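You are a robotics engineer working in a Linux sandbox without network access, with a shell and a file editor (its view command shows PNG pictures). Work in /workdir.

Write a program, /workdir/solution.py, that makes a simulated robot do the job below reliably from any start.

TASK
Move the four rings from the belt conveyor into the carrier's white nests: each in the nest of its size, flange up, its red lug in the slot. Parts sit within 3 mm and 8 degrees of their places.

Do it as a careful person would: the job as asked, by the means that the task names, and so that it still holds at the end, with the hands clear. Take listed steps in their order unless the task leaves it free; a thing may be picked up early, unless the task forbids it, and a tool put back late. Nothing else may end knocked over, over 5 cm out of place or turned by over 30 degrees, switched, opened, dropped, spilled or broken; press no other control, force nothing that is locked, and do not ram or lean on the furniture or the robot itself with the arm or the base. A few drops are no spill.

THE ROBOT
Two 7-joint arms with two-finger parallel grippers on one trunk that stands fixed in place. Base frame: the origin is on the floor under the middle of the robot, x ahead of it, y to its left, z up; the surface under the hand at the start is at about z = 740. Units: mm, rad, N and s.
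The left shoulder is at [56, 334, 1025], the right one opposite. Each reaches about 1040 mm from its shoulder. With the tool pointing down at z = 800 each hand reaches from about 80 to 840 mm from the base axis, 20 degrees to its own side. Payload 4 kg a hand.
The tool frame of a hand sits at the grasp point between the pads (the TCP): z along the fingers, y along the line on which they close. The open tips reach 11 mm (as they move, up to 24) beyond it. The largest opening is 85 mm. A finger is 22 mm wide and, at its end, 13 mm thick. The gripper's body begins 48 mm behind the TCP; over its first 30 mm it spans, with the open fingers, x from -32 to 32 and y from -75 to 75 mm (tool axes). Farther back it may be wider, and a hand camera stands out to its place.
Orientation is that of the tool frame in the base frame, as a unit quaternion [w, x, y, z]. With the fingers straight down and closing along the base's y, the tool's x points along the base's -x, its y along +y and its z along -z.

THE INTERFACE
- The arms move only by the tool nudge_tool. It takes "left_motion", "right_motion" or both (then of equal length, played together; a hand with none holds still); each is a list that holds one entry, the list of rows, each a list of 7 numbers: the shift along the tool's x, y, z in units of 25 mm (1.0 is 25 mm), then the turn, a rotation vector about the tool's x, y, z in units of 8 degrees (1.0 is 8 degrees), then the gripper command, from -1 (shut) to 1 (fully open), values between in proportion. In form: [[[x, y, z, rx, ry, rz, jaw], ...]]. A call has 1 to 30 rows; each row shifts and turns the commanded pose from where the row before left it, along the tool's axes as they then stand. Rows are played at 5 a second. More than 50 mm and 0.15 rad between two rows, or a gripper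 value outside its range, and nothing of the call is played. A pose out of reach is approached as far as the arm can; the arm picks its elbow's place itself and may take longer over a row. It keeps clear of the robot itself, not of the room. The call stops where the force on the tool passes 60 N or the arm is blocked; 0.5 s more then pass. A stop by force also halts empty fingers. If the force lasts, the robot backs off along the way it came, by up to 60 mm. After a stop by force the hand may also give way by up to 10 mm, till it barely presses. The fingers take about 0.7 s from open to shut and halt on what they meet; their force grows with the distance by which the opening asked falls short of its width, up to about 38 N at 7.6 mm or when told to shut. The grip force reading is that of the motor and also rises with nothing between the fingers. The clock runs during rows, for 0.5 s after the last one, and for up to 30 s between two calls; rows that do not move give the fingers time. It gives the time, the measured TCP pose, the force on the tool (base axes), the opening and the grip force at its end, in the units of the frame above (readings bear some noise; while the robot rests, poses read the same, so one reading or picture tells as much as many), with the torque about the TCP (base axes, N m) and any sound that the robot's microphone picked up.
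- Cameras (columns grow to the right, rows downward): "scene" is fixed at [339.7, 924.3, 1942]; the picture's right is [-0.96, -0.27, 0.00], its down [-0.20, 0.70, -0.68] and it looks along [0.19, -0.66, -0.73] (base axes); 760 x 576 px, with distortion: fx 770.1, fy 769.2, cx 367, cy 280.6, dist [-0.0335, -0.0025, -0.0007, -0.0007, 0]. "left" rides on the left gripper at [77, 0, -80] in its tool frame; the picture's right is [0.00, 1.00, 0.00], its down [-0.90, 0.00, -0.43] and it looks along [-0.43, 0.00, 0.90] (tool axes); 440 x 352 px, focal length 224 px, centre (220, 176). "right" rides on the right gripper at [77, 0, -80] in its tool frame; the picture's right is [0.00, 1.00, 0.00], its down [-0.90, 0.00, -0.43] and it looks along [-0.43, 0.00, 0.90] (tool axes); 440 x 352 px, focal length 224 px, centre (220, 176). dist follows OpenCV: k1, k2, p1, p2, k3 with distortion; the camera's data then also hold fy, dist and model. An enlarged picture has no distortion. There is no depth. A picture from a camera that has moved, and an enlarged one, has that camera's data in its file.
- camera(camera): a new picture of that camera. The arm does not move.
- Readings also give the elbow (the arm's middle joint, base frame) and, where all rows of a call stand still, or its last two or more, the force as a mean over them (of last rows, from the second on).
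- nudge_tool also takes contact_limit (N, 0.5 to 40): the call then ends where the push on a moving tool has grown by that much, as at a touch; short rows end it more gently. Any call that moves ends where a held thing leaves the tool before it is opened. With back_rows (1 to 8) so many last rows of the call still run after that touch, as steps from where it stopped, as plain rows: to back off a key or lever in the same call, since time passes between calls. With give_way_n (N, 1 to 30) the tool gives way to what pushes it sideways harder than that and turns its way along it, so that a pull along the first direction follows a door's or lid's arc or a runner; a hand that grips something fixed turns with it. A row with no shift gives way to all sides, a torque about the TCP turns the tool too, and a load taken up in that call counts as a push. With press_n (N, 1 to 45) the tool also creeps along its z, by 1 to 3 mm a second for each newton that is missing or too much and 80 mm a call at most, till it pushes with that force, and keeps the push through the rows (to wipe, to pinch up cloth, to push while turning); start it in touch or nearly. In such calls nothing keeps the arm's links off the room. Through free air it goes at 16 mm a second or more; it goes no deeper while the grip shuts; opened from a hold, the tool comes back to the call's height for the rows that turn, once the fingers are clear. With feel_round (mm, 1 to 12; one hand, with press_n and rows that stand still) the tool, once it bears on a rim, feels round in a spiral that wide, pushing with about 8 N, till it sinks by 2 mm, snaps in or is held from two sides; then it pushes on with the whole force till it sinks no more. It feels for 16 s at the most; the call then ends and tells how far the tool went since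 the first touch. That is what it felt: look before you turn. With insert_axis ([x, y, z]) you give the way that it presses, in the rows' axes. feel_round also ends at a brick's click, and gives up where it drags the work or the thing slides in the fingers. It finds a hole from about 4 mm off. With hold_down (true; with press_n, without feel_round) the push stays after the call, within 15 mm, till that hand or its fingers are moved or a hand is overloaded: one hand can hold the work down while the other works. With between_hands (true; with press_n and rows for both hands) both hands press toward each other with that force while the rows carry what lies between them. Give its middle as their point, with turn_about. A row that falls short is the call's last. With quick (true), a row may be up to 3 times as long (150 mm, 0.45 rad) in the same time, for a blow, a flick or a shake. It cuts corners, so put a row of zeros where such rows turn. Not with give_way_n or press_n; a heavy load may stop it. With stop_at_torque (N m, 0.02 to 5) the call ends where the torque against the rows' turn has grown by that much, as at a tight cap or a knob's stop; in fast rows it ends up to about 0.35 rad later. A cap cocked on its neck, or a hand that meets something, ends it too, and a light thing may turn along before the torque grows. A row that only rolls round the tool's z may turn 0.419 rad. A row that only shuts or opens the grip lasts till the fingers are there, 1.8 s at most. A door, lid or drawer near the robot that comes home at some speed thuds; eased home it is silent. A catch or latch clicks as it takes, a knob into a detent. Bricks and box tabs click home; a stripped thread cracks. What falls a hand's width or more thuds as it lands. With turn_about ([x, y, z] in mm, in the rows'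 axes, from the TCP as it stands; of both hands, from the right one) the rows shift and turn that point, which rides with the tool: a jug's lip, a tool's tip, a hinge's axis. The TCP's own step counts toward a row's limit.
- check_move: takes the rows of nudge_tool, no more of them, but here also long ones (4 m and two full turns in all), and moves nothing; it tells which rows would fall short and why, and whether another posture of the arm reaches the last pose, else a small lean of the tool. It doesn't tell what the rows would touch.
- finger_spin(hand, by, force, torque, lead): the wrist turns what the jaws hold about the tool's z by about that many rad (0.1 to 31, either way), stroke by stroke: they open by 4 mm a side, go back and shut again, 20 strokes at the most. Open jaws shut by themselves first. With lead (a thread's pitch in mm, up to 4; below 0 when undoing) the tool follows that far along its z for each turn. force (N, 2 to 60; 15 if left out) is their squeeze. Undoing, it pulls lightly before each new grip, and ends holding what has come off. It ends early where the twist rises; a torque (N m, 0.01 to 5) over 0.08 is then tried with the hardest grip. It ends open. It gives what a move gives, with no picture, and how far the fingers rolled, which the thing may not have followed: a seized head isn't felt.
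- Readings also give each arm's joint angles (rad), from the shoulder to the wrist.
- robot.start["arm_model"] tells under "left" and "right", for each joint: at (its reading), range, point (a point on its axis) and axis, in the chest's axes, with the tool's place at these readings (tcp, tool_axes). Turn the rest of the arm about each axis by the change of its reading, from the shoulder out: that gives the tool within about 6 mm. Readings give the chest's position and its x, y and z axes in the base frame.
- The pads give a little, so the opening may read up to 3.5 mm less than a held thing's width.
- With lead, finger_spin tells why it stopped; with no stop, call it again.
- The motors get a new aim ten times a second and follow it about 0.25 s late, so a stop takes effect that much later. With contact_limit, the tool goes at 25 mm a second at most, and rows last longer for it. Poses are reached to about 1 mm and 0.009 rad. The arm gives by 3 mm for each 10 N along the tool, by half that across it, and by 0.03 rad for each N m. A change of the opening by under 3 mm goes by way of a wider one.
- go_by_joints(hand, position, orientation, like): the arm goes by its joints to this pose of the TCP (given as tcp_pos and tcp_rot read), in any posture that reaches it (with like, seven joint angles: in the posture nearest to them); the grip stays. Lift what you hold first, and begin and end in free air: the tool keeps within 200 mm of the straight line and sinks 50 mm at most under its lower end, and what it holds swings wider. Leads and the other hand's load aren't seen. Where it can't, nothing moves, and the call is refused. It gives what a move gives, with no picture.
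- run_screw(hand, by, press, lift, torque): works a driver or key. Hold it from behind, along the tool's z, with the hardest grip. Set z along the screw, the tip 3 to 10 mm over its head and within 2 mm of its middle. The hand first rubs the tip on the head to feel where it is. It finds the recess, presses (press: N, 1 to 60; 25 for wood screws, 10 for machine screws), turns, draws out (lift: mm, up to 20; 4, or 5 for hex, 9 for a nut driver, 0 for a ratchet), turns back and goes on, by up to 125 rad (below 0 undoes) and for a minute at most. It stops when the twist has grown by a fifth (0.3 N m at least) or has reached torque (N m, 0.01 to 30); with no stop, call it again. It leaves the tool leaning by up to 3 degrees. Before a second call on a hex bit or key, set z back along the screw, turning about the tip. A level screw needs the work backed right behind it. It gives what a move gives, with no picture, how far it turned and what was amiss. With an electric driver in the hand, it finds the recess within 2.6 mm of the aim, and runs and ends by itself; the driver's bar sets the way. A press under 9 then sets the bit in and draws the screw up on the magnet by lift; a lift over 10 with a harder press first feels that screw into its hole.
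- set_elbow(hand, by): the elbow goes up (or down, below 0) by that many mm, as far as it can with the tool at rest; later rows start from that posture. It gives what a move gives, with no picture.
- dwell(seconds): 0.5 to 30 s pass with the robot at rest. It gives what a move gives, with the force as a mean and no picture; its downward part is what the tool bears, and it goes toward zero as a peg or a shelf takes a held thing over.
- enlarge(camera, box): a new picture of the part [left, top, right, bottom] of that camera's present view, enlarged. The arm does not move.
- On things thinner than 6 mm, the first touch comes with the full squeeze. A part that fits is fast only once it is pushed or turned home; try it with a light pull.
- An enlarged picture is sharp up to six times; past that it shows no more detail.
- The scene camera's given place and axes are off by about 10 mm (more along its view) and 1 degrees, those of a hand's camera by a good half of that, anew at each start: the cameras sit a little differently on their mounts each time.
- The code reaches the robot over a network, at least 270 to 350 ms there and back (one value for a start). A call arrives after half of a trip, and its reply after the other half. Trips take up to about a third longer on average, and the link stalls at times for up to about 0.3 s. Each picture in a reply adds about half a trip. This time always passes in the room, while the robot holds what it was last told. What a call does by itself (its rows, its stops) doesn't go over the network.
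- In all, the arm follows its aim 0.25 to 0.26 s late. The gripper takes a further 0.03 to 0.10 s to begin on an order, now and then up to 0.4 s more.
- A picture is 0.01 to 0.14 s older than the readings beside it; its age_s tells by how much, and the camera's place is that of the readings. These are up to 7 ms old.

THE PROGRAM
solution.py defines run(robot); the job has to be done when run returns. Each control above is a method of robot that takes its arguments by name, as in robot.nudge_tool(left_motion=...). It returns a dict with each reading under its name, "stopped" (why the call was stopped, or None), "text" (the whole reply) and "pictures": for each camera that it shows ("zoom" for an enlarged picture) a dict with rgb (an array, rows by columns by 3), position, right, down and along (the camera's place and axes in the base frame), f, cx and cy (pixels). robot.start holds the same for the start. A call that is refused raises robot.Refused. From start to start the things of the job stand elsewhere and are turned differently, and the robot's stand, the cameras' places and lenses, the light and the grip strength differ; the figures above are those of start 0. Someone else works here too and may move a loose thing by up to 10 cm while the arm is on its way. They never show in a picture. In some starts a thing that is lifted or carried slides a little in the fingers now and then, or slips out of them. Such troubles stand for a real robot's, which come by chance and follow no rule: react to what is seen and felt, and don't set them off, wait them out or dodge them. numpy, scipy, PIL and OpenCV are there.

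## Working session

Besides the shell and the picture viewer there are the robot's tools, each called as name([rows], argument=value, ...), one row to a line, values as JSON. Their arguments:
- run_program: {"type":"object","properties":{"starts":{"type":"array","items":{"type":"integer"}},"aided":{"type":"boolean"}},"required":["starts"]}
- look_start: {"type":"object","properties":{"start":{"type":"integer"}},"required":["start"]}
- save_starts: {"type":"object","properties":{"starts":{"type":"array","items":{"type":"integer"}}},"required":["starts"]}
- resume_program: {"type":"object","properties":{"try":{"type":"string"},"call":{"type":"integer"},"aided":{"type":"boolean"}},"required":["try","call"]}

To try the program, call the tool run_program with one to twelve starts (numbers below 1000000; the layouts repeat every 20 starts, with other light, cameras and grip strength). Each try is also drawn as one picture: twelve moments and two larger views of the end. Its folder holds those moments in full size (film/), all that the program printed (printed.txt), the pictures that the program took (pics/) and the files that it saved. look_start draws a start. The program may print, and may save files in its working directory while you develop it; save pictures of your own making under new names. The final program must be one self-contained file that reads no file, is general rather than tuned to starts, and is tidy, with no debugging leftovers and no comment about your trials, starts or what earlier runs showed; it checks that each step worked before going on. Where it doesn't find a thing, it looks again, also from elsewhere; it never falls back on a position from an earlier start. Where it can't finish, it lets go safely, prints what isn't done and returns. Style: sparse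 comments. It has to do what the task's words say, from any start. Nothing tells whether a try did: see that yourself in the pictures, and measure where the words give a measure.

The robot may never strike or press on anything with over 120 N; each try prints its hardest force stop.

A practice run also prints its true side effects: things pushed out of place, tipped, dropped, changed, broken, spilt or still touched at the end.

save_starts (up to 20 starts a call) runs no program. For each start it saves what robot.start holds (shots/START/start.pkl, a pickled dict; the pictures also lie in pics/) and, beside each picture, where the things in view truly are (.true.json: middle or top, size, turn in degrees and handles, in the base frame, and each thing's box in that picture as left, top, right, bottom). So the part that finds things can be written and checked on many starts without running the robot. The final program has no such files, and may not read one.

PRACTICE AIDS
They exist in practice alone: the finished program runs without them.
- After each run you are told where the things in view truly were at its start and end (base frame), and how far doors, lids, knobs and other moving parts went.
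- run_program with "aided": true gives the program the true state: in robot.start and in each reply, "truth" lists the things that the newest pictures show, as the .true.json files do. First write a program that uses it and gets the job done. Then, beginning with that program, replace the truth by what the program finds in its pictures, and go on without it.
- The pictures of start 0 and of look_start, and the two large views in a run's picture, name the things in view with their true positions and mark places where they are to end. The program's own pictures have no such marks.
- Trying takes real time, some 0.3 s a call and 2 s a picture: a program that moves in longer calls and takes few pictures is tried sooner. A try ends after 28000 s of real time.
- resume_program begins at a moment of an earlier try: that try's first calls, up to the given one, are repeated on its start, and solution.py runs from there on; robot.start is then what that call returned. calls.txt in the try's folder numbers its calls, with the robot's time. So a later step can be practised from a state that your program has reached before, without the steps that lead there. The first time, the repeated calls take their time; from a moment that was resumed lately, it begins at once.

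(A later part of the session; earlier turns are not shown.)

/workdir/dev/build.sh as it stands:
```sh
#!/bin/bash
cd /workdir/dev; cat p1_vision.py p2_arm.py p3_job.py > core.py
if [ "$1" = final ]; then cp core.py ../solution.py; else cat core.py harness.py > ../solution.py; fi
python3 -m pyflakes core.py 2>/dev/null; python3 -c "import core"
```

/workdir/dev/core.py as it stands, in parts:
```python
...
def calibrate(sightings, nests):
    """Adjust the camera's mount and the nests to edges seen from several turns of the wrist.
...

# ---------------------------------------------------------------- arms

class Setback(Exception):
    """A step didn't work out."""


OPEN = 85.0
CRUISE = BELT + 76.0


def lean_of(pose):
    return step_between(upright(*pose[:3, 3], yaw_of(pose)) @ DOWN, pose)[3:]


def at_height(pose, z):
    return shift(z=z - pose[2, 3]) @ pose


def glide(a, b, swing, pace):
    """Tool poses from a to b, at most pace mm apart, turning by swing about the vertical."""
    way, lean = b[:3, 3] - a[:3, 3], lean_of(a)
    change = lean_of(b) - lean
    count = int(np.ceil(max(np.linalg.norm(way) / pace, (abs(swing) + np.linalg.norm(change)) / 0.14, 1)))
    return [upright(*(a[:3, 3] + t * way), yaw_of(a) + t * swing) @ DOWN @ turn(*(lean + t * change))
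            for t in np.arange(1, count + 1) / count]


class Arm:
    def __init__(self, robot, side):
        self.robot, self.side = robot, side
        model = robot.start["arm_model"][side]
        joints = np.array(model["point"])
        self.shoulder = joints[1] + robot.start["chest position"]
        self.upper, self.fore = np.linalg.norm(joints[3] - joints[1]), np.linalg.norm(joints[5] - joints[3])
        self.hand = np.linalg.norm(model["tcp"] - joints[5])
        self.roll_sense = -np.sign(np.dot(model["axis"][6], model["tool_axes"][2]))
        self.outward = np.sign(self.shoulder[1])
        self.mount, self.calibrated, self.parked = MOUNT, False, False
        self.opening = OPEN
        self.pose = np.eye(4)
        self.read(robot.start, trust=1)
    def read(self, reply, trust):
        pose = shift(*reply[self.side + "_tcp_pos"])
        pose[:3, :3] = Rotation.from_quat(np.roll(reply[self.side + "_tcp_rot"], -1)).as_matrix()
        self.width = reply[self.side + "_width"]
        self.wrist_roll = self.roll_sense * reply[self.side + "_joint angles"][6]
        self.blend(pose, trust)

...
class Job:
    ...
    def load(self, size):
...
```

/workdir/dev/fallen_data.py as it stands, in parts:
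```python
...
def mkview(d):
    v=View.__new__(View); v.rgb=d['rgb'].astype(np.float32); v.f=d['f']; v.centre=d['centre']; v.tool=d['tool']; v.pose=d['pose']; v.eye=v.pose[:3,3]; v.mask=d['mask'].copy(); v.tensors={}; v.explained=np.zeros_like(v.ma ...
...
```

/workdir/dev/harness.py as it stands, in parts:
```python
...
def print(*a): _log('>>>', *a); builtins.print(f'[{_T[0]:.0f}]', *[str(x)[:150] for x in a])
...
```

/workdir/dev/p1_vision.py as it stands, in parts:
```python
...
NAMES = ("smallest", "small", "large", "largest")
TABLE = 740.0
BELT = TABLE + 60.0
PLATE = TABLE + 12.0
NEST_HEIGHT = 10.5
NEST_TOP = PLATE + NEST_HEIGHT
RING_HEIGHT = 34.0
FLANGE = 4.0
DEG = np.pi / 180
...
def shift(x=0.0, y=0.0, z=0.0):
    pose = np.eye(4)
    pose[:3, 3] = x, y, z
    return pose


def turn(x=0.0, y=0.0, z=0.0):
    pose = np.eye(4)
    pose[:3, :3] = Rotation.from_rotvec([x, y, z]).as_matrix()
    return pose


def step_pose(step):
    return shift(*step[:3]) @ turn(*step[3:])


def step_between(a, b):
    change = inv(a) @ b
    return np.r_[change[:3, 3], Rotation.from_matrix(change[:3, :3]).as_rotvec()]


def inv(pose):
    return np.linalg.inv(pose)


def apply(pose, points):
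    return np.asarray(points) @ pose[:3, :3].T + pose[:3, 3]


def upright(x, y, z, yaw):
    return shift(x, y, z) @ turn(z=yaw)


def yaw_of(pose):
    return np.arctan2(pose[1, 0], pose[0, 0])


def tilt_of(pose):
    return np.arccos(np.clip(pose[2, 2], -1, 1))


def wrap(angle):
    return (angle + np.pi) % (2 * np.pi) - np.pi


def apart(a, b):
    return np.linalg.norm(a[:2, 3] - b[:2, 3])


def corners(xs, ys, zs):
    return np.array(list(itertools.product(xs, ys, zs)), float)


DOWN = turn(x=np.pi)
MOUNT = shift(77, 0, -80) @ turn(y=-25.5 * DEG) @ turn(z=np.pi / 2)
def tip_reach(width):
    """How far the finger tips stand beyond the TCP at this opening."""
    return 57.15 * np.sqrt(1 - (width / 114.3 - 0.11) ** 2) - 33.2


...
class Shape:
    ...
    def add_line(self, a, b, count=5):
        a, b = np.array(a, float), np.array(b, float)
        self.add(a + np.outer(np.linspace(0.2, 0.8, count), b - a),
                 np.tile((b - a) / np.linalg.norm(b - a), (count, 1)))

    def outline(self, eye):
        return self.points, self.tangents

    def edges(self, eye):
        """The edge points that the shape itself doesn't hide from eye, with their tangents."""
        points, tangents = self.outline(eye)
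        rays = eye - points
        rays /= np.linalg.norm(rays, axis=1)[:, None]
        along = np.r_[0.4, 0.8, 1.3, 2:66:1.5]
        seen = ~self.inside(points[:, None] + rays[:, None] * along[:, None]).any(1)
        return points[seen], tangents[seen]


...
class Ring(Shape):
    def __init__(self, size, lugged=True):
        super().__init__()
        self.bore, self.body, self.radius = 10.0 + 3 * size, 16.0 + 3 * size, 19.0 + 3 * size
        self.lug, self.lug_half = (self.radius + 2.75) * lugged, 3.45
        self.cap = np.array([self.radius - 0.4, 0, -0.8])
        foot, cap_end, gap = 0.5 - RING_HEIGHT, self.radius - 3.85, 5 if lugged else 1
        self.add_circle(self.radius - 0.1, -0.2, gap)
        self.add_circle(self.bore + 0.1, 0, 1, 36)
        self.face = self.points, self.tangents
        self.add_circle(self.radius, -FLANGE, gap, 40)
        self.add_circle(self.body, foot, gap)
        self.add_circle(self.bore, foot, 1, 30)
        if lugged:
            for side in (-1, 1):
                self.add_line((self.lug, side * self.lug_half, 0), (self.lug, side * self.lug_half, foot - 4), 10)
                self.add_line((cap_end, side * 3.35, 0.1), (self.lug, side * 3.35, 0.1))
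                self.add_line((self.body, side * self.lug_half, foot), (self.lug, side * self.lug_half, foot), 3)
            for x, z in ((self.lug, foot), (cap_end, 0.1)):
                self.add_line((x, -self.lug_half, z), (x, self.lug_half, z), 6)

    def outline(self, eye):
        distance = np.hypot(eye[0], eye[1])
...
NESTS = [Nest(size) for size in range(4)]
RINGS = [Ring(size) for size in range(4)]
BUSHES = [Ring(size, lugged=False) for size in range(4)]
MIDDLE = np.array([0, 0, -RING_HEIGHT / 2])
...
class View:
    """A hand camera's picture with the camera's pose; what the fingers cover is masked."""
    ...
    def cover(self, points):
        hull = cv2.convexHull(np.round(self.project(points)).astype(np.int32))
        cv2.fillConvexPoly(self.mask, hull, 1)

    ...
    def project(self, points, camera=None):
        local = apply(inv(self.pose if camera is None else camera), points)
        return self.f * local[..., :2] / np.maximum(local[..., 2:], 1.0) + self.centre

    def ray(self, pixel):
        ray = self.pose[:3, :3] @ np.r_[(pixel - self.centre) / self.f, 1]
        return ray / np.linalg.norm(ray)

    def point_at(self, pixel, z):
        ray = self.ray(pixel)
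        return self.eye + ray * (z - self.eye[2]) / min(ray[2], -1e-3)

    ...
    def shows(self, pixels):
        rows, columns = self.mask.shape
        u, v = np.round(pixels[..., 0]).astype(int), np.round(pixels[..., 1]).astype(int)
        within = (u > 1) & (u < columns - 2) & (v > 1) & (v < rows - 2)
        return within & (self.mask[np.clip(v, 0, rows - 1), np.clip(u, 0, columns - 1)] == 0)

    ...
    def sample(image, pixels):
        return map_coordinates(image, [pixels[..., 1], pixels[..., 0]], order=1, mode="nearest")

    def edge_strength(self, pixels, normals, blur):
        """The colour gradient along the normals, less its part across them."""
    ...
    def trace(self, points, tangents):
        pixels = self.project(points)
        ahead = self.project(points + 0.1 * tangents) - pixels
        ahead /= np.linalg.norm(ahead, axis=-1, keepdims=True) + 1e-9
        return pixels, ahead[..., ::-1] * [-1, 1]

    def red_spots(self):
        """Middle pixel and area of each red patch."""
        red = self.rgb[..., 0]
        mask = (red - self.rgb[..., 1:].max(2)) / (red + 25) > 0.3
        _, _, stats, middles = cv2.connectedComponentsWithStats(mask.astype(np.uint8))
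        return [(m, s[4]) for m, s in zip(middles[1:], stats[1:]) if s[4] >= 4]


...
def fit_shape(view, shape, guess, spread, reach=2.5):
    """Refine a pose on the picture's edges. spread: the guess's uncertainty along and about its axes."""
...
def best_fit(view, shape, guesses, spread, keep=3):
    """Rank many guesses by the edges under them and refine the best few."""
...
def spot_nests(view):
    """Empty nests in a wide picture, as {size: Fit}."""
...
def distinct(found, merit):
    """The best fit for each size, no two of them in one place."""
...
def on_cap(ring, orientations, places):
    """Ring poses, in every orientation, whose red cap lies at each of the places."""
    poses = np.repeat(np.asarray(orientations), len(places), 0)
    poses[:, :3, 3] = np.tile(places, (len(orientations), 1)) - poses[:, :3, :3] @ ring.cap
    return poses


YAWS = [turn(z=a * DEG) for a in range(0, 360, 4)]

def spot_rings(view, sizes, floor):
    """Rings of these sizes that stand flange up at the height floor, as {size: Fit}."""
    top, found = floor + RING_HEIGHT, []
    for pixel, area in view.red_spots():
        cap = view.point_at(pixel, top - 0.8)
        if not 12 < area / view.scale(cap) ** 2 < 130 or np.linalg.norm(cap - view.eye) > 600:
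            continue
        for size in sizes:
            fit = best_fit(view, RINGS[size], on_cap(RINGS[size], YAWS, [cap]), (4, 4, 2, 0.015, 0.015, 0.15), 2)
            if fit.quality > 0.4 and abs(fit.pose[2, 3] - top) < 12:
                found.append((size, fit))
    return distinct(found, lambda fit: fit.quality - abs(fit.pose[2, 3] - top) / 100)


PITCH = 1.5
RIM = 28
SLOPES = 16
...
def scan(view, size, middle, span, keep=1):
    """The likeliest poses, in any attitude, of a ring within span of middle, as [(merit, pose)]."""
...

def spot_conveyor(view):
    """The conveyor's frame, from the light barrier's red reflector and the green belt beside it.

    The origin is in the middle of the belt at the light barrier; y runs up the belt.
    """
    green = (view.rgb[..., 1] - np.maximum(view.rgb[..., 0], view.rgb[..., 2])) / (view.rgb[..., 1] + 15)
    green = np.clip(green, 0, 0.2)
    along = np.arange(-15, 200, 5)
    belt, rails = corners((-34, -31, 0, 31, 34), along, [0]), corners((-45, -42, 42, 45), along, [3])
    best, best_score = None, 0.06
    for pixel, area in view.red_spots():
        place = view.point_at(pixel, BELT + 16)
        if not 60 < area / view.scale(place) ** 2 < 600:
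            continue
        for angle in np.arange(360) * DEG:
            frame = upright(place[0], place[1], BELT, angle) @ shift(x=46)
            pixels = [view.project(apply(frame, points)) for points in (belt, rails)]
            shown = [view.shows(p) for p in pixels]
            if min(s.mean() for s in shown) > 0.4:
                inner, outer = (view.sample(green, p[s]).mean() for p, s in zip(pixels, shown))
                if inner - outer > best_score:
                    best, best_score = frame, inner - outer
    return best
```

```bash
cd /workdir/dev; python3 - <<'E'
s=open('p1_vision.py').read()
s=s.replace('''def yaw_of(pose):
    return np.arctan2(pose[1, 0], pose[0, 0])


def tilt_of(pose):
    return np.arccos(np.clip(pose[2, 2], -1, 1))
''','''def yaw_of(pose):
    return np.arctan2(pose[..., 1, 0] - pose[..., 0, 1], pose[..., 0, 0] + pose[..., 1, 1])


def tilt_of(pose):
    return np.arccos(np.clip(pose[..., 2, 2], -1, 1))
''')
s=s.replace('''    return np.asarray(points) @ pose[:3, :3].T + pose[:3, 3]
''','''    return np.asarray(points) @ pose[:3, :3].T + pose[:3, 3]


def apply_each(poses, points):
    return points @ np.swapaxes(poses[:, :3, :3], 1, 2) + poses[:, None, :3, 3]
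''')
s=s.replace('''    def edges(self, eye):
        """The edge points that the shape itself doesn't hide from eye, with their tangents."""
        points, tangents = self.outline(eye)
''','''    def edges(self, eye, part=None):
        """The edge points that the shape itself doesn't hide from eye, with their tangents."""
        points, tangents = part or self.outline(eye)
''')
s=s.replace('''        if lugged:
            for side''','''        plain = len(self.points)
        if lugged:
            for side''')
s=s.replace('''                self.add_line((x, -self.lug_half, z), (x, self.lug_half, z), 6)
''','''                self.add_line((x, -self.lug_half, z), (x, self.lug_half, z), 6)
        self.rib = self.points[plain:], self.tangents[plain:]
''')
s=s.replace('''    def red_spots(self):
        """Middle pixel and area of each red patch."""''','''    @functools.cached_property
    def red_spots(self):
        """Middle pixel and area of each red patch."""''').replace("red_spots()","red_spots")
s=s.replace('''def spot_conveyor(view):''','''def cap_sign(view, ring, pose):
    """Near 1 if red shows where the cap would be, -1 if it ought to and doesn't, else 0."""
    cap = apply(pose, ring.cap)
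    pixel, scale = view.project(cap), view.scale(cap)
    miss = min((np.linalg.norm(spot - pixel) / scale for spot, area in view.red_spots
                if 4 < area / scale ** 2 < 200), default=np.inf)
    if miss < 5:
        return 1 - miss / 8
    return -float(view.shows(pixel) and view.ray(pixel) @ pose[:3, 2] < -0.3)


def find_lug(view, ring, pose):
    """The pose, turned about the ring's axis till its lug lies on what the picture shows."""
    def evidence(turned):
        points, tangents = ring.edges(apply(inv(turned), view.eye), ring.rib)
        pixels, normals = view.trace(apply(turned, points), tangents @ turned[:3, :3].T)
        strength = view.edge_strength(pixels, normals, 0.6 * view.scale(pose[:3, 3]))[view.shows(pixels)]
        return (strength / (strength + 5) - 0.45).sum() / 10 + 2 * cap_sign(view, ring, turned)

    return max((pose @ yaw for yaw in YAWS), key=evidence)


def locate(view, size, middle, guess=None, span=15):
    """Fits, the best first, of a ring in any attitude near middle."""
    ring, loose = RINGS[size], (8, 8, 8, 0.2, 0.2, 0.1)
    rough = [fit_shape(view, BUSHES[size], pose, loose, 3.5) for _, pose in scan(view, size, middle, span, 5)]
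    rough = sorted(rough, key=lambda fit: -fit.quality)[:2]
    seeds = [find_lug(view, ring, fit.pose) for fit in rough] + ([] if guess is None else [guess])
    fits = [fit_shape(view, ring, seed, loose) for seed in seeds]
    signs = [cap_sign(view, ring, fit.pose) for fit in fits]
    fits = [fit._replace(quality=fit.quality + min(0.08 * sign, 0.3 * sign)) for fit, sign in zip(fits, signs)]
    return sorted(fits, key=lambda fit: -fit.quality)


def spot_conveyor(view):''')
open('p1_vision.py','w').write(s)
E
cat > t_loc.py <<'E'
from fallen_data import *
import time,sys
np.set_printoptions(precision=1, suppress=True)
rng=np.random.default_rng(0)
rows=[]
for run in (0,1,3,5,6,7,8,9,10,11,12,13):
    n=0
    for name,t,a,r in pickle.load(open(f'../runs/008_start{run}/rec.pkl','rb')):
        if name=='see_ring' and r is not None: v,size,ref=mkview(a[1]),a[2],r
        elif name=='spot_rings' and a[0]['f']>230 and len(r)==1 and list(r.values())[0][2]>0.65: v=mkview(a[0]); size,(_,ref,_)=list(r.items())[0]
        else: continue
        n+=1
        if n%2: continue
        tt=time.time()
        f=locate(v,size,apply(ref,MIDDLE)+rng.normal(0,4,3))[0]
        g=fit_shape(v,RINGS[size],ref,(8,8,8,.2,.2,.1))
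        d=step_between(ref,f.pose)
        rows.append((np.linalg.norm(d[:3]),np.linalg.norm(d[3:])/DEG,f.quality,time.time()-tt))
        if rows[-1][0]>3 or rows[-1][1]>5 or f.quality<0.6: print(run,t,name,size,d[:3],d[3:]/DEG,f'q{f.quality:.2f} ref {g.quality:.2f}')
rows=np.array(rows);print(len(rows),np.percentile(rows,[5,50,90],axis=0).round(2).tolist())
E
./build.sh && python3 t_loc.py
```

```text
0 154.0 see_ring 2 [ 2.1 -0.1  2.7] [-2.  -2.7 -0.2] q0.78 ref 0.82
0 189.2 see_ring 3 [ 20.8 -11.5  -4.4] [51.3 26.2 63.2] q0.43 ref 0.86
0 192.7 see_ring 3 [-0.7  0.3 -3.5] [-4.3 -4.6  0.6] q0.75 ref 0.85
1 37.8 spot_rings 2 [  4.4  -8.2 -12.4] [ 3.4  1.9 -7.9] q0.54 ref 0.85
1 128.3 spot_rings 1 [6.  1.6 5.9] [-7.1  9.1 -2.5] q0.55 ref 0.85
1 210.1 spot_rings 0 [-0.4  0.5 -4.1] [9.8 3.5 0.5] q0.91 ref 0.82
3 157.0 see_ring 2 [ 2.9 -0.2  3.3] [ 0.1 -4.4  0.2] q0.75 ref 0.81
3 181.3 see_ring 3 [ 1.7  0.6 -0.6] [ 2.7 -8.5 -2.3] q0.51 ref 0.78
3 198.2 see_ring 3 [ 13.   -0.8 -32.2] [178.5   0.2  17.2] q0.44 ref 0.86
5 191.1 see_ring 1 [-5.7  2.  -6.3] [-2.1 -6.4  0.7] q0.59 ref 0.76
5 370.8 see_ring 2 [-1.2 -0.  -4.2] [-0.1 -6.4 -0.3] q0.75 ref 0.89
5 403.0 see_ring 3 [-1.  -0.3  3.7] [-0.8 28.9  3.5] q0.52 ref 0.85
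5 407.6 see_ring 3 [ 19.1   0.4 -10.8] [16.9 36.8 89.1] q0.45 ref 0.86
5 413.9 see_ring 3 [ 17.8  -1.1 -13.6] [21.5 35.5 90. ] q0.45 ref 0.81
5 417.9 see_ring 3 [-0.4 -0.  -3. ] [-2.8 -4.9 -0.1] q0.68 ref 0.80
5 427.9 see_ring 3 [-1.  -0.  -3.9] [-2.4 -3.9  0.7] q0.67 ref 0.84
5 432.8 see_ring 3 [-0.8 -0.  -3.8] [-2.3 -4.5  0.3] q0.69 ref 0.85
5 437.1 see_ring 3 [16.6 -5.3 -6.2] [39.2  1.  83.4] q0.49 ref 0.86
5 452.0 spot_rings 3 [-0.5 -0.3 -3. ] [-0.1 -0.3  0.1] q0.94 ref 0.87
6 114.8 see_ring 1 [1.8 0.  2.4] [ 0.6 -2.8 -0.6] q0.86 ref 0.88
6 164.7 see_ring 2 [2.7 0.1 2.5] [-0.1 -2.   0.9] q0.64 ref 0.71
6 180.0 spot_rings 3 [ 3.7  0.2 -2.4] [-3.7 58.  -0.4] q0.57 ref 0.75
6 235.6 spot_rings 1 [  2.4   5.1 -17.5] [17.8 -8.1  1.1] q0.88 ref 0.73
6 279.3 spot_rings 1 [  2.2   4.  -15.1] [16.3 -8.7  0.9] q0.87 ref 0.74
6 313.9 spot_rings 1 [-0.5 -3.6  3.8] [-1.9  0.5  0.5] q0.77 ref 0.69
6 329.5 spot_rings 0 [4.4 0.5 5. ] [-0.1 -2.2  0.4] q0.80 ref 0.72
7 91.5 see_ring 0 [2.1 0.  2.7] [ 0.4 -2.7  0. ] q0.86 ref 0.92
7 163.2 see_ring 2 [4.  0.5 4.8] [-0.5 -4.7  2.1] q0.72 ref 0.84
8 108.8 spot_rings 2 [-0.1  0.2 -4.2] [28.5 11.6  2.7] q0.61 ref 0.53
8 136.4 see_ring 0 [ 2.4 -0.5  2.9] [-1.1 -2.9 -0.5] q0.88 ref 0.91
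8 247.7 see_ring 3 [ -3.3  -1.7 -20.5] [ 57.8 129.1  21.7] q0.65 ref 0.86
9 448.0 see_ring 3 [ 1.  -0.5 -1.6] [-1.6 -7.4  1.3] q0.69 ref 0.90
10 79.9 see_ring 0 [ 11.   12.3 -28.6] [-91.8 -42.1 -76.6] q0.42 ref 0.94
10 160.0 see_ring 2 [2.  0.  2.3] [-0.2 -3.4  1.3] q0.66 ref 0.84
10 199.7 see_ring 3 [-2.7 -0.1 -9.4] [  1.1 -10.3   0.2] q0.64 ref 0.91
10 203.4 see_ring 3 [ 0.1 -0.  -2.8] [-0.3 -7.3  0.2] q0.68 ref 0.90
11 224.5 spot_rings 1 [-8.5  2.1 -8.3] [ 2.8  6.5 -3.2] q0.60 ref 0.74
11 264.3 spot_rings 1 [-1.8  0.4 -3.4] [-0.   2.5  0.9] q0.80 ref 0.73
11 311.5 see_ring 3 [ 4.1 -3.1  6.5] [  5.7  -4.  -17.8] q0.49 ref 0.82
11 316.3 see_ring 3 [ 11.7   3.5 -19.8] [-165.1    4.4  -56.2] q0.60 ref 0.83
11 325.7 see_ring 3 [-11.1   4.1   8.5] [-37.7 -26.8  63.8] q0.39 ref 0.71
11 329.3 see_ring 3 [ 2.9 -2.2  3.6] [  5.1  -2.7 -10.1] q0.52 ref 0.83
12 112.4 see_ring 1 [ 3.6 -0.   4.8] [-0.3 -5.5 -0. ] q0.78 ref 0.85
12 140.1 see_ring 2 [ 0.7  0.2 -2.4] [ -0.1 -10.   -0.4] q0.64 ref 0.89
12 172.8 see_ring 3 [-0.  -0.  -2.5] [-2.6 -6.3 -0.5] q0.74 ref 0.87
12 176.1 see_ring 3 [ 1.5 -0.4 -0.9] [-3.  -7.8 -1.4] q0.69 ref 0.89
13 481.9 see_ring 2 [ 1.4  0.2 -0.9] [ 2.3 -8.4  0.6] q0.74 ref 0.91
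193 [[0.01, 0.03, 0.52, 0.18], [0.12, 0.17, 0.88, 0.19], [5.85, 9.86, 0.96, 0.2]]
```

```bash
cd /workdir/dev; python3 - <<'E'
s=open('p1_vision.py').read()
old=s[s.index("def locate("):s.index("def spot_conveyor")]
new='''def polish(view, shape, fits, tries):
    """Shake the best fits and refine them again, to get off neighbouring edges."""
    chance, fits = np.random.default_rng(0), list(fits)
    for count in range(tries):
        fits.sort(key=lambda fit: -fit.quality)
        pose = fits[min(chance.integers(3) if count < tries / 2 else 0, len(fits) - 1)].pose
        sight = pose[:3, 3] - view.eye
        shaken = shift(*(chance.normal(0, 0.025) * sight)) @ pose @ turn(*chance.normal(0, (0.13, 0.13, 0.03)))
        fits.append(fit_shape(view, shape, shaken, LOOSE))
    return max(fits, key=lambda fit: fit.quality)


def locate(view, size, middle, guess=None, span=15):
    """The best Fit of a ring in any attitude near middle."""
    ring = RINGS[size]
    seeds = [pose for depth in (0.9, 1, 1.1)
             for _, pose in scan(view, size, view.eye + depth * (middle - view.eye), span, 5)]
    rough = sorted((fit_shape(view, BUSHES[size], pose, LOOSE, 3.5) for pose in seeds), key=lambda fit: -fit.quality)
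    rival = next((fit for fit in rough if fit.pose[:3, 2] @ rough[0].pose[:3, 2] < 0.7), rough[-1])
    seeds = [find_lug(view, ring, polish(view, BUSHES[size], [fit], 8).pose) for fit in (rough[0], rival)]
    fits = [polish(view, ring, [fit_shape(view, ring, seed, LOOSE)], 5)
            for seed in seeds + ([] if guess is None else [guess])]
    signs = [cap_sign(view, ring, fit.pose) for fit in fits]
    fits = [fit._replace(quality=fit.quality + min(0.08 * sign, 0.3 * sign)) for fit, sign in zip(fits, signs)]
    return max(fits, key=lambda fit: fit.quality)


'''
s=s.replace(old,new).replace("PITCH = 1.5\n","LOOSE = (8, 8, 8, 0.2, 0.2, 0.1)\nPITCH = 1.5\n")
open('p1_vision.py','w').write(s)
E
sed -i 's/rng.normal(0,4,3))\[0\]/rng.normal(0,4,3))/' t_loc.py; ./build.sh && python3 t_loc.py
```

```text
1 210.1 spot_rings 0 [-0.4  0.5 -4.1] [9.8 3.5 0.5] q0.90 ref 0.82
3 136.4 spot_rings 2 [-12.3  -2.9 -24.1] [168.8   3.7 -49.6] q0.44 ref 0.79
5 196.0 see_ring 1 [-0.6 -0.4 -3.9] [-45.4 -13.2 132.5] q0.62 ref 0.64
6 180.0 spot_rings 3 [ 3.7  0.2 -2.3] [-3.7 58.1 -0.7] q0.58 ref 0.75
6 235.6 spot_rings 1 [  2.4   5.1 -17.6] [17.9 -8.1  1. ] q0.87 ref 0.73
6 279.3 spot_rings 1 [  2.3   4.1 -15.3] [16.4 -8.7  0.8] q0.87 ref 0.74
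6 300.5 spot_rings 2 [-3.5  1.5  5.7] [ 1.3  1.8 -0.3] q0.83 ref 0.73
6 329.5 spot_rings 0 [4.6 0.6 5.3] [-0.2 -2.2  0.5] q0.83 ref 0.72
8 108.8 spot_rings 2 [-0.7  1.2 -4.6] [16.3  3.1  1.2] q0.64 ref 0.53
9 448.0 see_ring 3 [10.3  4.6  5.4] [-6.9  7.3 55.5] q0.47 ref 0.90
10 79.9 see_ring 0 [ 10.7  12.6 -35.8] [ -0.9 107.   93.7] q0.53 ref 0.94
10 199.7 see_ring 3 [-8.8  1.5 23.3] [-16.7 -32.8  50.2] q0.73 ref 0.91
10 203.4 see_ring 3 [-8.6  1.7 31.8] [  35.6  -19.6 -117.2] q0.64 ref 0.90
11 224.5 spot_rings 1 [ 6.4 -1.3  7.3] [-0.8 -1.2 -1.2] q0.78 ref 0.74
11 264.3 spot_rings 1 [-1.8  0.4 -3.4] [0.  2.5 0.9] q0.81 ref 0.73
11 311.5 see_ring 3 [-14.7  -2.7  24.9] [-37.6 -18.4 123.3] q0.76 ref 0.82
11 316.3 see_ring 3 [-3.2  5.1 -6.2] [-3.2 -2.3  5.2] q0.58 ref 0.83
11 325.7 see_ring 3 [ 5.3 -2.9  1.4] [ -2.5  -7.3 -12.8] q0.48 ref 0.71
193 [[0.02, 0.04, 0.75, 0.62], [0.08, 0.14, 0.91, 0.65], [2.75, 2.11, 0.97, 0.69]]
```

```bash
cd /workdir/dev; python3 - <<'E'
s=open('p1_vision.py').read()
s=s[:s.index("def locate(")]
s+='''def locate(view, size, middle, plausible, guess=None):
    """The best Fit of a ring in any plausible attitude near middle, or None."""
    def ranked(fits):
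        return sorted((fit for fit in fits if plausible(fit.pose)), key=lambda fit: -fit.quality)

    ring, bush = RINGS[size], BUSHES[size]
    seeds = [pose for depth in (0.9, 1, 1.1)
             for _, pose in scan(view, size, view.eye + depth * (middle - view.eye), 15, 5)]
    rough = sorted((fit_shape(view, bush, pose, LOOSE, 3.5) for pose in seeds), key=lambda fit: -fit.quality)
    rivals = [fit for fit in rough if fit.pose[:3, 2] @ rough[0].pose[:3, 2] < 0.7]
    rough = {id(fit): fit for fit in rough[:1] + rivals[:1] + ranked(rough)[:1]}.values()
    seeds = [find_lug(view, ring, polish(view, bush, fit, 8).pose) for fit in rough]
    fits = [polish(view, ring, fit_shape(view, ring, seed, LOOSE), 6)
            for seed in seeds + ([] if guess is None else [guess])]
    signs = [cap_sign(view, ring, fit.pose) for fit in fits]
    fits = ranked(fit._replace(quality=fit.quality + min(0.08 * sign, 0.3 * sign)) for fit, sign in zip(fits, signs))
    return fits[0] if fits else None


def level(view, size, pose):
    """The pose set square on a floor, if the picture bears that out."""
    ring, flipped = RINGS[size], DOWN if pose[2, 2] < 0 else np.eye(4)
    if tilt_of(pose @ flipped) > 7 * DEG:
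        return pose
    best, needed = pose, fit_shape(view, ring, pose, LOOSE).quality - 0.08
    for floor in (TABLE, PLATE, NEST_TOP, BELT):
        z = floor + RING_HEIGHT * (pose[2, 2] > 0)
        if abs(z - pose[2, 3]) < 10:
            guess = upright(*view.point_at(view.project(pose[:3, 3]), z), yaw_of(pose @ flipped)) @ flipped
            fit = fit_shape(view, ring, guess, (3, 3, 0.05, 0.001, 0.001, 0.1))
            if fit.quality > needed:
                best, needed = upright(*fit.pose[:2, 3], z, yaw_of(fit.pose @ flipped)) @ flipped, fit.quality
    return best


def spot_belt(views, carrier):
    """The green belt that runs beside the carrier: its frame (y along it) and half its length."""
    def greenness(frame, across, along):
        points = apply(frame, corners(across, along, [0])).reshape(len(across), len(along), 3)
        pixels = [view.project(points) for view in views]
        shown = np.array([view.shows(p) for view, p in zip(views, pixels)])
        levels = np.array([view.sample(green, p) for view, green, p in zip(views, greens, pixels)])
        return (levels * shown).sum(0) / np.maximum(shown.sum(0), 1)

    greens = [np.clip((v.rgb[..., 1] - v.rgb[..., ::2].max(2)) / (v.rgb[..., 1] + 15), 0, 0.2) for v in views]
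    across, along = np.arange(50.0, 330), np.arange(-700.0, 700, 5)
    edges = np.r_[[-1] * 9, 0, 0, [1] * 9, np.zeros(52), [1] * 9, 0, 0, [-1] * 9] / 18
    found = []
    for angle in np.arange(-8, 8.1, 0.25) * DEG:
        frame = at_height(carrier, BELT) @ turn(z=angle)
        contrast = np.convolve(greenness(frame, across, along[::4]).sum(1) * 20, edges, "same")
        found.append((contrast.max(), frame @ shift(x=across[contrast.argmax()] - 0.5)))
    contrast, frame = max(found, key=lambda item: item[0])
    profile = greenness(frame, (-30, 0, 30, -42, 42), along)
    on_belt = along[np.convolve(profile[:3].max(0) - profile[3:].mean(0) > 0.06, np.ones(5), "same") > 3]
    if contrast < 20 or len(on_belt) < 60:
        return None
    return frame @ shift(y=(on_belt[0] + on_belt[-1]) / 2), (on_belt[-1] - on_belt[0]) / 2


def spot_barrier(views, belt, rings):
    """How far along the belt the light barrier's red reflector stands, or None."""
    found = [(50, None)]
    for view in views:
        for pixel, area in view.red_spots:
            place = view.point_at(pixel, BELT + 16)
            x, y, _ = apply(inv(belt), place)
            if abs(abs(x) - 46) < 14 and all(np.linalg.norm(place - pose[:3, 3]) > 55 for pose in rings):
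                found.append((area / view.scale(place) ** 2, y))
    return max(found, key=lambda item: item[0])[1]
'''
old=s[s.index("def polish("):s.index("def locate(")]
s=s.replace(old,'''def polish(view, shape, fit, tries):
    """Shake a fit and refine it again, to get it off neighbouring edges."""
    chance = np.random.default_rng(0)
    for _ in range(tries):
        depth = chance.normal(0, 0.025) * (fit.pose[:3, 3] - view.eye)
        shaken = shift(*depth) @ fit.pose @ turn(*chance.normal(0, (0.13, 0.13, 0.03)))
        fit = max(fit, fit_shape(view, shape, shaken, LOOSE), key=lambda f: f.quality)
    return fit


''')
s=s.replace('''def apart(a, b):
    return np.linalg.norm(a[:2, 3] - b[:2, 3])
''','''def at_height(pose, z):
    return shift(z=z - pose[2, 3]) @ pose


def apart(a, b):
    return np.linalg.norm(a[..., :2, 3] - b[..., :2, 3], axis=-1)


def angle_between(a, b):
    return np.arccos(np.clip(((a[..., :3, :3] * b[..., :3, :3]).sum((-1, -2)) - 1) / 2, -1, 1))


def unit(vectors):
    return vectors / (np.linalg.norm(vectors, axis=-1, keepdims=True) + 1e-9)
''')
old=s[s.index("def spot_rings("):s.index("LOOSE = ")]
s=s.replace(old,'''def cap_spots(view):
    """Places that could be the red caps of rings standing on the belt."""
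    caps = [(view.point_at(pixel, BELT + RING_HEIGHT - 0.8), area) for pixel, area in view.red_spots]
    return [cap for cap, area in caps if 12 < area / view.scale(cap) ** 2 < 130 and np.linalg.norm(cap - view.eye) < 450]


def spot_rings(view):
    """Rings that stand flange up on the belt, as {size: Fit}."""
    top, found = BELT + RING_HEIGHT, []
    for cap, (size, ring) in itertools.product(cap_spots(view), enumerate(RINGS)):
        fit = best_fit(view, ring, on_cap(ring, YAWS, [cap]), (4, 4, 2, 0.015, 0.015, 0.15), 2)
        if fit.quality > 0.6 and abs(fit.pose[2, 3] - top) < 12:
            found.append((size, fit))
    return distinct(found, lambda fit: fit.quality - abs(fit.pose[2, 3] - top) / 100)


''')
open('p1_vision.py','w').write(s)

s=open('p2_arm.py').read()
s=s[:s.index("# ---------------------------------------------------------------- arms")]
s+='''# ---------------------------------------------------------------- arms

class Setback(Exception):
    """A step didn't work out."""


OPEN = 85.0
HEADROOM = BELT + RING_HEIGHT + 20

Posture = namedtuple("Posture", "spare twist bend roll")


def heading(tool):
    return yaw_of(tool @ DOWN)


def lean_of(tool):
    return step_between(upright(*tool[:3, 3], heading(tool)) @ DOWN, tool)[3:]


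def glide(a, b, pace, swing=None, via=()):
    """Tool poses from a to b, at most pace mm apart, turning by swing about the vertical."""
    swing = wrap(heading(b) - heading(a)) if swing is None else swing
    way, lean = np.array([a[:3, 3], *via, b[:3, 3]]), lean_of(a)
    run, change = np.r_[0, np.cumsum(np.linalg.norm(np.diff(way, axis=0), axis=1) + 1e-6)], lean_of(b) - lean
    count = int(np.ceil(max(run[-1] / pace, (abs(swing) + np.linalg.norm(change)) / 0.14, 1)))
    return [upright(*(np.interp(t * run[-1], run, w) for w in way.T), heading(a) + t * swing)
            @ DOWN @ turn(*(lean + t * change)) for t in np.arange(1, count + 1) / count]


@functools.lru_cache(maxsize=None)
def hand_points(*widths):
    """Points on the outside of the fingers, the hand, its camera and the wrist, in the tool frame."""
    points = [corners((-32, 0, 32), np.linspace(-75, 75, 7), [-48]),
              corners((60, 80, 100), (-16, 16), (-74, -112)), corners((-58,), (-20, 20), (-80, -125)),
              corners((55, 85), (-48, 0, 48), (-140,)), corners((-45, 0, 45), (-45, 45), (-130, -220, -310))]
    for width, side in itertools.product(widths, (-1, 1)):
        half, tip = width / 2, tip_reach(width)
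        points.append(corners(np.linspace(-11, 11, 5), side * (half + np.array([0, 6.5, 13])), [tip]))
        points.append(corners((-11, 0, 11), side * (half + np.array([0, 13])), (tip - 8, tip - 16)))
        points.append(corners((-13, 0, 13), [side * (half + 18)], [tip - 25]))
        points.append(corners((-17, 0, 17), [side * (half + 30)], [tip - 42]))
    return np.vstack(points)


class Arm:
    def __init__(self, robot, side):
        self.robot, self.side = robot, side
        model = robot.start["arm_model"][side]
        joints = np.array(model["point"])
        self.shoulder = joints[1] + robot.start["chest position"]
        self.upper, self.fore = np.linalg.norm(joints[3] - joints[1]), np.linalg.norm(joints[5] - joints[3])
        self.hand = np.linalg.norm(model["tcp"] - joints[5])
        self.roll_sense = -np.sign(np.dot(model["axis"][6], model["tool_axes"][2]))
        self.outward = np.sign(self.shoulder[1])
        self.lens, self.mount = robot.start["pictures"][side], MOUNT
        self.opening, self.parked = OPEN, False
        self.hold = None  # the tool's pose in the frame of the ring that it holds
        self.pose = np.eye(4)
        self.read(robot.start, trust=1)

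    def read(self, reply, trust):
        pose = shift(*reply[self.side + "_tcp_pos"])
        pose[:3, :3] = Rotation.from_quat(np.roll(reply[self.side + "_tcp_rot"], -1)).as_matrix()
        self.width = reply[self.side + "_width"]
        self.wrist_roll = self.roll_sense * reply[self.side + "_joint angles"][6]
        self.blend(pose, trust)

    def blend(self, reading, trust):
        """Readings are noisy, so they only pull at the reckoned pose, unless that is plainly off."""
        step = step_between(self.pose, reading)
        lost = np.linalg.norm(step[:3]) > 7 or np.linalg.norm(step[3:]) > 0.03
        self.pose = reading if lost else self.pose @ step_pose(trust * step)

    def posture(self, poses):
        """With the elbow up: the reach to spare and the wrist's three angles."""
        tool = poses[..., :3, 2]
        span = poses[..., :3, 3] - self.hand * tool - self.shoulder
        length, line = np.linalg.norm(span, axis=-1, keepdims=True), unit(span)
        up = unit([0, 0, 1] - line[..., 2:] * line)
        foot = (self.upper ** 2 - self.fore ** 2 + length ** 2) / (2 * length)
        forearm = unit(span - foot * line - np.sqrt(np.maximum(self.upper ** 2 - foot ** 2, 0)) * up)
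        side = np.cross(up, line)
        x, y, z = np.einsum("...i,...ij->j...", forearm, poses[..., :3, :3])
        return Posture(np.minimum(self.upper + self.fore - length, length - 265)[..., 0],
                       np.arctan2((tool * side).sum(-1), (tool * np.cross(side, forearm)).sum(-1)),
                       np.arccos(np.clip(z, -1, 1)), np.arctan2(y, x))

    def strain(self, poses):
        """A cost for each pose that grows toward the arm's limits and is inf beyond them."""
        spare, *angles = self.posture(poses)
        twist, bend, roll, lean = abs(np.array([*angles, np.pi - tilt_of(poses)])) / DEG
        over = np.maximum([(45 - spare) / 6, (roll - 135) / 8, (bend - 100) / 3, (25 - bend) / 3, (lean - 45) / 4], 0)
        fits = (spare > 12) & (twist < 115) & (bend > 8) & (bend < 114) & (roll < 162) & (lean < 73)
        return np.where(fits, over.sum(0) + lean / 6, np.inf)

    def swing(self, a, b, roll=0.0):
        """The turn from a to b that keeps the wrist's roll inside its range."""
        rolls = np.unwrap(self.posture(np.array([a] + glide(a, b, 60))).roll)
        end = roll + wrap(rolls[0] - roll) + rolls[-1] - rolls[0]
        return wrap(heading(b) - heading(a)) + wrap(end) - end

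    def rolled(self, place, roll):
        """The tool pointing down at place, with the wrist at this roll."""
        return upright(*place, np.arctan2(*(place - self.shoulder)[1::-1]) + roll) @ DOWN

    def rows(self, poses):
        steps = [step_between(a, b) for a, b in zip([self.pose] + poses, poses)]
        jaw = float(np.clip(2 * self.opening / OPEN - 1, -1, 1))
        return {self.side + "_motion": [[[*(s[:3] / 25).tolist(), *(s[3:] / (8 * DEG)).tolist(), jaw]
                                         for s in steps]]}

    def can_follow(self, poses):
        thinned = poses[::-1][::1 + len(poses) // 30][::-1]
        return "fall short" not in self.robot.check_move(**self.rows(thinned))["text"]

    def follow(self, poses, **options):
        """Move through the poses. Returns whether a touch ended the move."""
        self.parked, lags = False, 0
        while poses:
            part, poses = poses[:30], poses[30:]
            reply = self.robot.nudge_tool(**self.rows(part), **options)
            stopped, beyond = reply["stopped"] or "", any("out of reach" in key for key in reply)
            self.pose = part[-1]
            self.read(reply, trust=1 if stopped or beyond else 0.35)
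            if self.hold is not None and ("left the tool" in stopped or self.width < 20):
                self.hold = None
                raise Setback("it slipped out of the fingers")
            if stopped and "left the tool" not in stopped:
                if options:
                    return True
                raise Setback(f"the {self.side} hand met something")
            misses = [np.linalg.norm(step_between(self.pose, pose) * [1, 1, 1, 150, 150, 150]) for pose in part]
            if misses[-1] > 8:
                lags += 1
                if lags > 2:
                    raise Setback(f"the {self.side} hand doesn't get there")
                nearest = int(np.argmin(misses))
                poses = glide(self.pose, part[nearest], 15) + part[nearest + 1:] + poses
        return False

    def line(self, goal, pace=20.0, **options):
        return self.follow(glide(self.pose, goal, pace), **options)

    def travel(self, goal):
        """Go to goal with the empty hand, above all that stands on the belt and the carrier."""
        cruise = HEADROOM - min((hand_points(30.0) @ pose[2, :3]).min() for pose in (self.pose, goal))
        start, end = (at_height(pose, max(pose[2, 3], cruise)) for pose in (self.pose, goal))
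        poses = glide(self.pose, start, 25) if self.pose[2, 3] < cruise - 3 else []
        poses += glide(start, end, 40, self.swing(start, end, self.wrist_roll))
        self.follow(poses + (glide(end, goal, 20) if goal[2, 3] < cruise - 1 else []))

    def park(self):
        if not self.parked:
            self.travel(self.rolled(self.shoulder + [230, 270 * self.outward, -40], -0.5 * self.outward))
            self.parked = True

    def set_opening(self, opening):
        self.opening, self.hold = opening, None
        self.follow([self.pose] * 2)

    def view_of(self, picture):
        camera = shift(*picture["position"])
        axes = np.array([picture["right"], picture["down"], picture["along"]]).T
        camera[:3, :3] = Rotation.from_matrix(axes).as_matrix()
        self.blend(camera @ inv(MOUNT), 0.3)
        return View(picture, self.pose, self.mount, self.width)

    def look(self):
        return self.view_of(self.robot.camera(camera=self.side)["pictures"][self.side])

    def zoom(self, places, radius):
        """An enlarged view that holds a ball of this radius round each place."""
        local = apply(inv(self.pose @ self.mount), np.atleast_2d(places))
        depth = np.maximum(local[:, 2:], 40)
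        pixels = self.lens["f"] * local[:, :2] / depth + [self.lens["cx"], self.lens["cy"]]
        margin = self.lens["f"] * radius / depth * np.sqrt(1 + (local[:, :2] / depth) ** 2)
        low, high = (pixels - margin).min(0), (pixels + margin).max(0)
        frame = np.array(np.shape(self.lens["rgb"])[1::-1])
        half = frame * np.clip(((high - low) / frame).max(), 1 / 5, 1) / 2
        middle = np.clip((low + high) / 2, half, frame - half)
        box = [int(round(v)) for v in (*(middle - half), *(middle + half))]
        return self.view_of(self.robot.enlarge(camera=self.side, box=box)["pictures"]["zoom"])


# ---------------------------------------------------------------- grips and obstacles

Grip = namedtuple("Grip", "cost hold width opening")
Block = namedtuple("Block", "top half radius hole", defaults=((0, 0), 0, 0))


@functools.lru_cache(maxsize=None)
def grips_of(size):
    """Grips across the flange, across the foot and from end to end. hold: the tool in the ring's frame."""
    ring, grips = RINGS[size], []
    leans = [*range(-30, 31, 6), *range(42, 115, 12), *range(-42, -115, -12)]
    kinds = [(abs(lean) / 40, -FLANGE / 2, turn(y=lean * DEG), ring.radius) for lean in leans]
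    kinds += [(2, 2 - RING_HEIGHT, turn(y=lean * DEG), ring.body) for lean in range(72, 289, 12)]
    kinds += [(3, -RING_HEIGHT / 2, turn(x=side * np.pi / 2), RING_HEIGHT / 2) for side in (-1, 1)]
    for angle, (cost, z, attitude, half) in itertools.product(np.arange(-180, 180, 15) * DEG, kinds):
        across = abs(attitude[1, 1]) > 0.5
        lug = across * max(ring.lug * abs(np.sin(angle)) + ring.lug_half * abs(np.cos(angle)) - half, 0)
        cost += across * (3 * abs(np.sin(angle)) + 5 * (np.cos(angle) < 0) + 8 * (abs(np.sin(angle)) > 0.8))
        pivot = upright(0, 0, z, angle) @ DOWN @ attitude
        for depth, gap in itertools.product((17, 13, 8), (8, 4)):
            grips.append(Grip(cost + (17 - depth) * 0.8 + (8 - gap) / 2, pivot @ shift(z=depth - tip_reach(2 * half)),
                              2 * half, round(2 * (half + lug + gap))))
    return grips


@functools.lru_cache(maxsize=None)
def ring_points(size):
    """Points round a ring's body and flange and on its lug, in its frame."""
    ring, a = RINGS[size], np.arange(0, 360, 15) * DEG
    rims = [np.c_[r * np.cos(a), r * np.sin(a), np.full(len(a), z)] for r, z in (
        (ring.body, -RING_HEIGHT), (ring.body, -RING_HEIGHT / 2), (ring.radius, -FLANGE), (ring.radius, 0))]
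    return np.vstack(rims + [corners([ring.lug], (-ring.lug_half, ring.lug_half), (0, -RING_HEIGHT))])


def ring_blocks(size, pose):
    ring, points = RINGS[size], apply(pose, ring_points(size))
    if tilt_of(pose) < 5 * DEG:
        return [Block(pose, radius=ring.radius), Block(pose @ shift(x=ring.radius), (3.5, 3.5))]
    frame = upright(0, 0, points[:, 2].max(), np.arctan2(pose[1, 2], pose[0, 2]))
    low, high = (f(apply(inv(frame), points)[:, :2], axis=0) for f in (np.min, np.max))
    return [Block(frame @ shift(*(low + high) / 2), (high - low) / 2 - 8, 8)]


class Terrain:
    """What stands on the table, as upright boxes with rounded corners and perhaps a round hole."""

    def __init__(self, blocks):
        tops, self.half, self.radius, self.hole = map(np.array, zip(*blocks))
        self.middle, self.top = tops[:, 0, 3] + 1j * tops[:, 1, 3], tops[:, 2, 3]
        self.facing = np.exp(-1j * yaw_of(tops))

    def beside(self, points):
        """The level distance of each point from each block; below zero inside it."""
        local = (points[..., :1] + 1j * points[..., 1:2] - self.middle) * self.facing
        x, y = abs(local.real) - self.half[:, 0], abs(local.imag) - self.half[:, 1]
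        outside = np.hypot(np.maximum(x, 0), np.maximum(y, 0)) + np.minimum(np.maximum(x, y), 0) - self.radius
        return np.where(self.hole > 0, np.maximum(outside, self.hole - abs(local)), outside)

    def ground(self, points, margin=0.0):
        """The greatest height within margin of each point."""
        return np.where(self.beside(points) < margin, self.top, TABLE).max(-1)

    def clearance(self, points):
        gaps = np.hypot(np.maximum(self.beside(points), 0), np.maximum(points[..., 2:] - self.top, 0))
        return min(gaps.min(), points[..., 2].min() - TABLE)

    def bears(self, points, slack):
        """Whether a body with these points neither floats nor sinks in by more than slack."""
        return ((points[:, 2] - self.ground(points, -3)).min() > -slack
                and (points[:, 2] - self.ground(points, 4)).min() < slack)
'''
open('p2_arm.py','w').write(s)
E
cat > p3_job.py <<'E'


# ---------------------------------------------------------------- the job

Plan = namedtuple("Plan", "arm grip tool")

# Where a held ring may go, the best first: into its nest, or onto a free spot at one of these tilts.
SEAT, STAND, LIE = (), (0, 12 * DEG), (84 * DEG, 100 * DEG)


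class Job:
    def __init__(self, robot):
        self.arms = [Arm(robot, side) for side in ("left", "right")]
        self.arm = self.arms[0]
        self.nests, self.rings = {}, {}
        self.belt, self.belt_half, self.barrier = None, None, None
        self.spurned = []

    def use(self, arm):
        """One arm works while the other waits at its side."""
        for other in self.arms:
            if other is not arm:
                other.park()
        self.arm = arm
        return arm

    def nearest_arm(self, place):
        return min(self.arms, key=lambda arm: np.linalg.norm(arm.shoulder[:2] - place[:2]))

    def look_down(self, place, height=BELT + 260):
        """Bring the nearer hand's camera above place, or as near as it gets, and take a picture."""
        arm, options = self.use(self.nearest_arm(place)), []
        for lean, pull in itertools.product((20, 10, 0, -10), np.arange(0, 0.5, 0.04)):
            attitude = DOWN @ turn(y=lean * DEG)
            camera = np.r_[place[:2] + pull * (arm.shoulder - np.r_[place[:2], 0])[:2], height]
            pose = shift(*(camera - apply(attitude, MOUNT[:3, 3]))) @ attitude
            options.append((arm.strain(pose) + 60 * pull - lean / 3, pose))
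        arm.opening = OPEN
        arm.travel(min(options, key=lambda option: option[0])[1])
        return arm.look()

    @staticmethod
    def sweep(near):
        """Camera places that cover the table within reach, the nearest first."""
        places = corners((380, 520, 660), (-450, -150, 150, 450), [0])[:, :2]
        return sorted(places, key=lambda place: np.linalg.norm((place - near[:2]) * [2, 1]))

    # ---- what is where

    @property
    def carrier(self):
        """The carrier's frame: y along the row of nests, x away from the robot."""
        places = np.array([pose[:2, 3] for pose in self.nests.values()])
        across = np.linalg.svd(places - places.mean(0))[2][1]
        return upright(*places.mean(0), PLATE, np.arctan(across[1] / across[0]))

    def seat(self, size):
        return self.nests[size] @ shift(z=RING_HEIGHT - NEST_HEIGHT)

    def seated(self, size):
        if size not in self.rings:
            return False
        seat, pose = self.seat(size), self.rings[size]
        return apart(seat, pose) < 4 and abs(pose[2, 3] - seat[2, 3]) < 3 and angle_between(seat, pose) < 6 * DEG

    def terrain(self, without):
        """Everything on the table but one ring."""
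        length = self.belt_half + 15
        boxes = [((0, 0, 0), (60, length)), ((-48, 0, 3), (12, length)), ((48, 0, 3), (12, length))]
        if self.barrier is not None:
            y, end = self.barrier, np.sign(self.barrier)
            boxes += [((0, y + 34.5 * end, 22), (60, 7)), ((-46, y, 25), (7, 12)), ((52, y, 30), (11, 13)),
                      ((90, y - 50 * end, 12), (30, 80))]
        if without not in self.rings or apply(inv(self.belt), self.rings[without][:3, 3])[0] < 60:
            behind = ((105, 45), (130, 96), (160, 165), (200, 300))  # room left for what stands behind the belt
            boxes += [((x + 100, 0, z), (100, length)) for x, z in behind]
        blocks = [Block(self.belt @ shift(*top), half) for top, half in boxes] + [Block(self.carrier, (55, 210))]
        blocks += [Block(pose, radius=NESTS[size].radius, hole=NESTS[size].bore) for size, pose in self.nests.items()]
        for size, pose in self.rings.items():
            blocks += ring_blocks(size, pose) if size != without else []
        return Terrain(blocks)

    def note(self, size, pose):
        middle = apply(pose, MIDDLE)
        self.rings = {other: place for other, place in self.rings.items()
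                      if np.linalg.norm(apply(place, MIDDLE) - middle) > 25}
        self.rings[size] = pose

    def explain(self, view, without):
        for size, pose in self.nests.items():
            view.explain(NESTS[size], pose)
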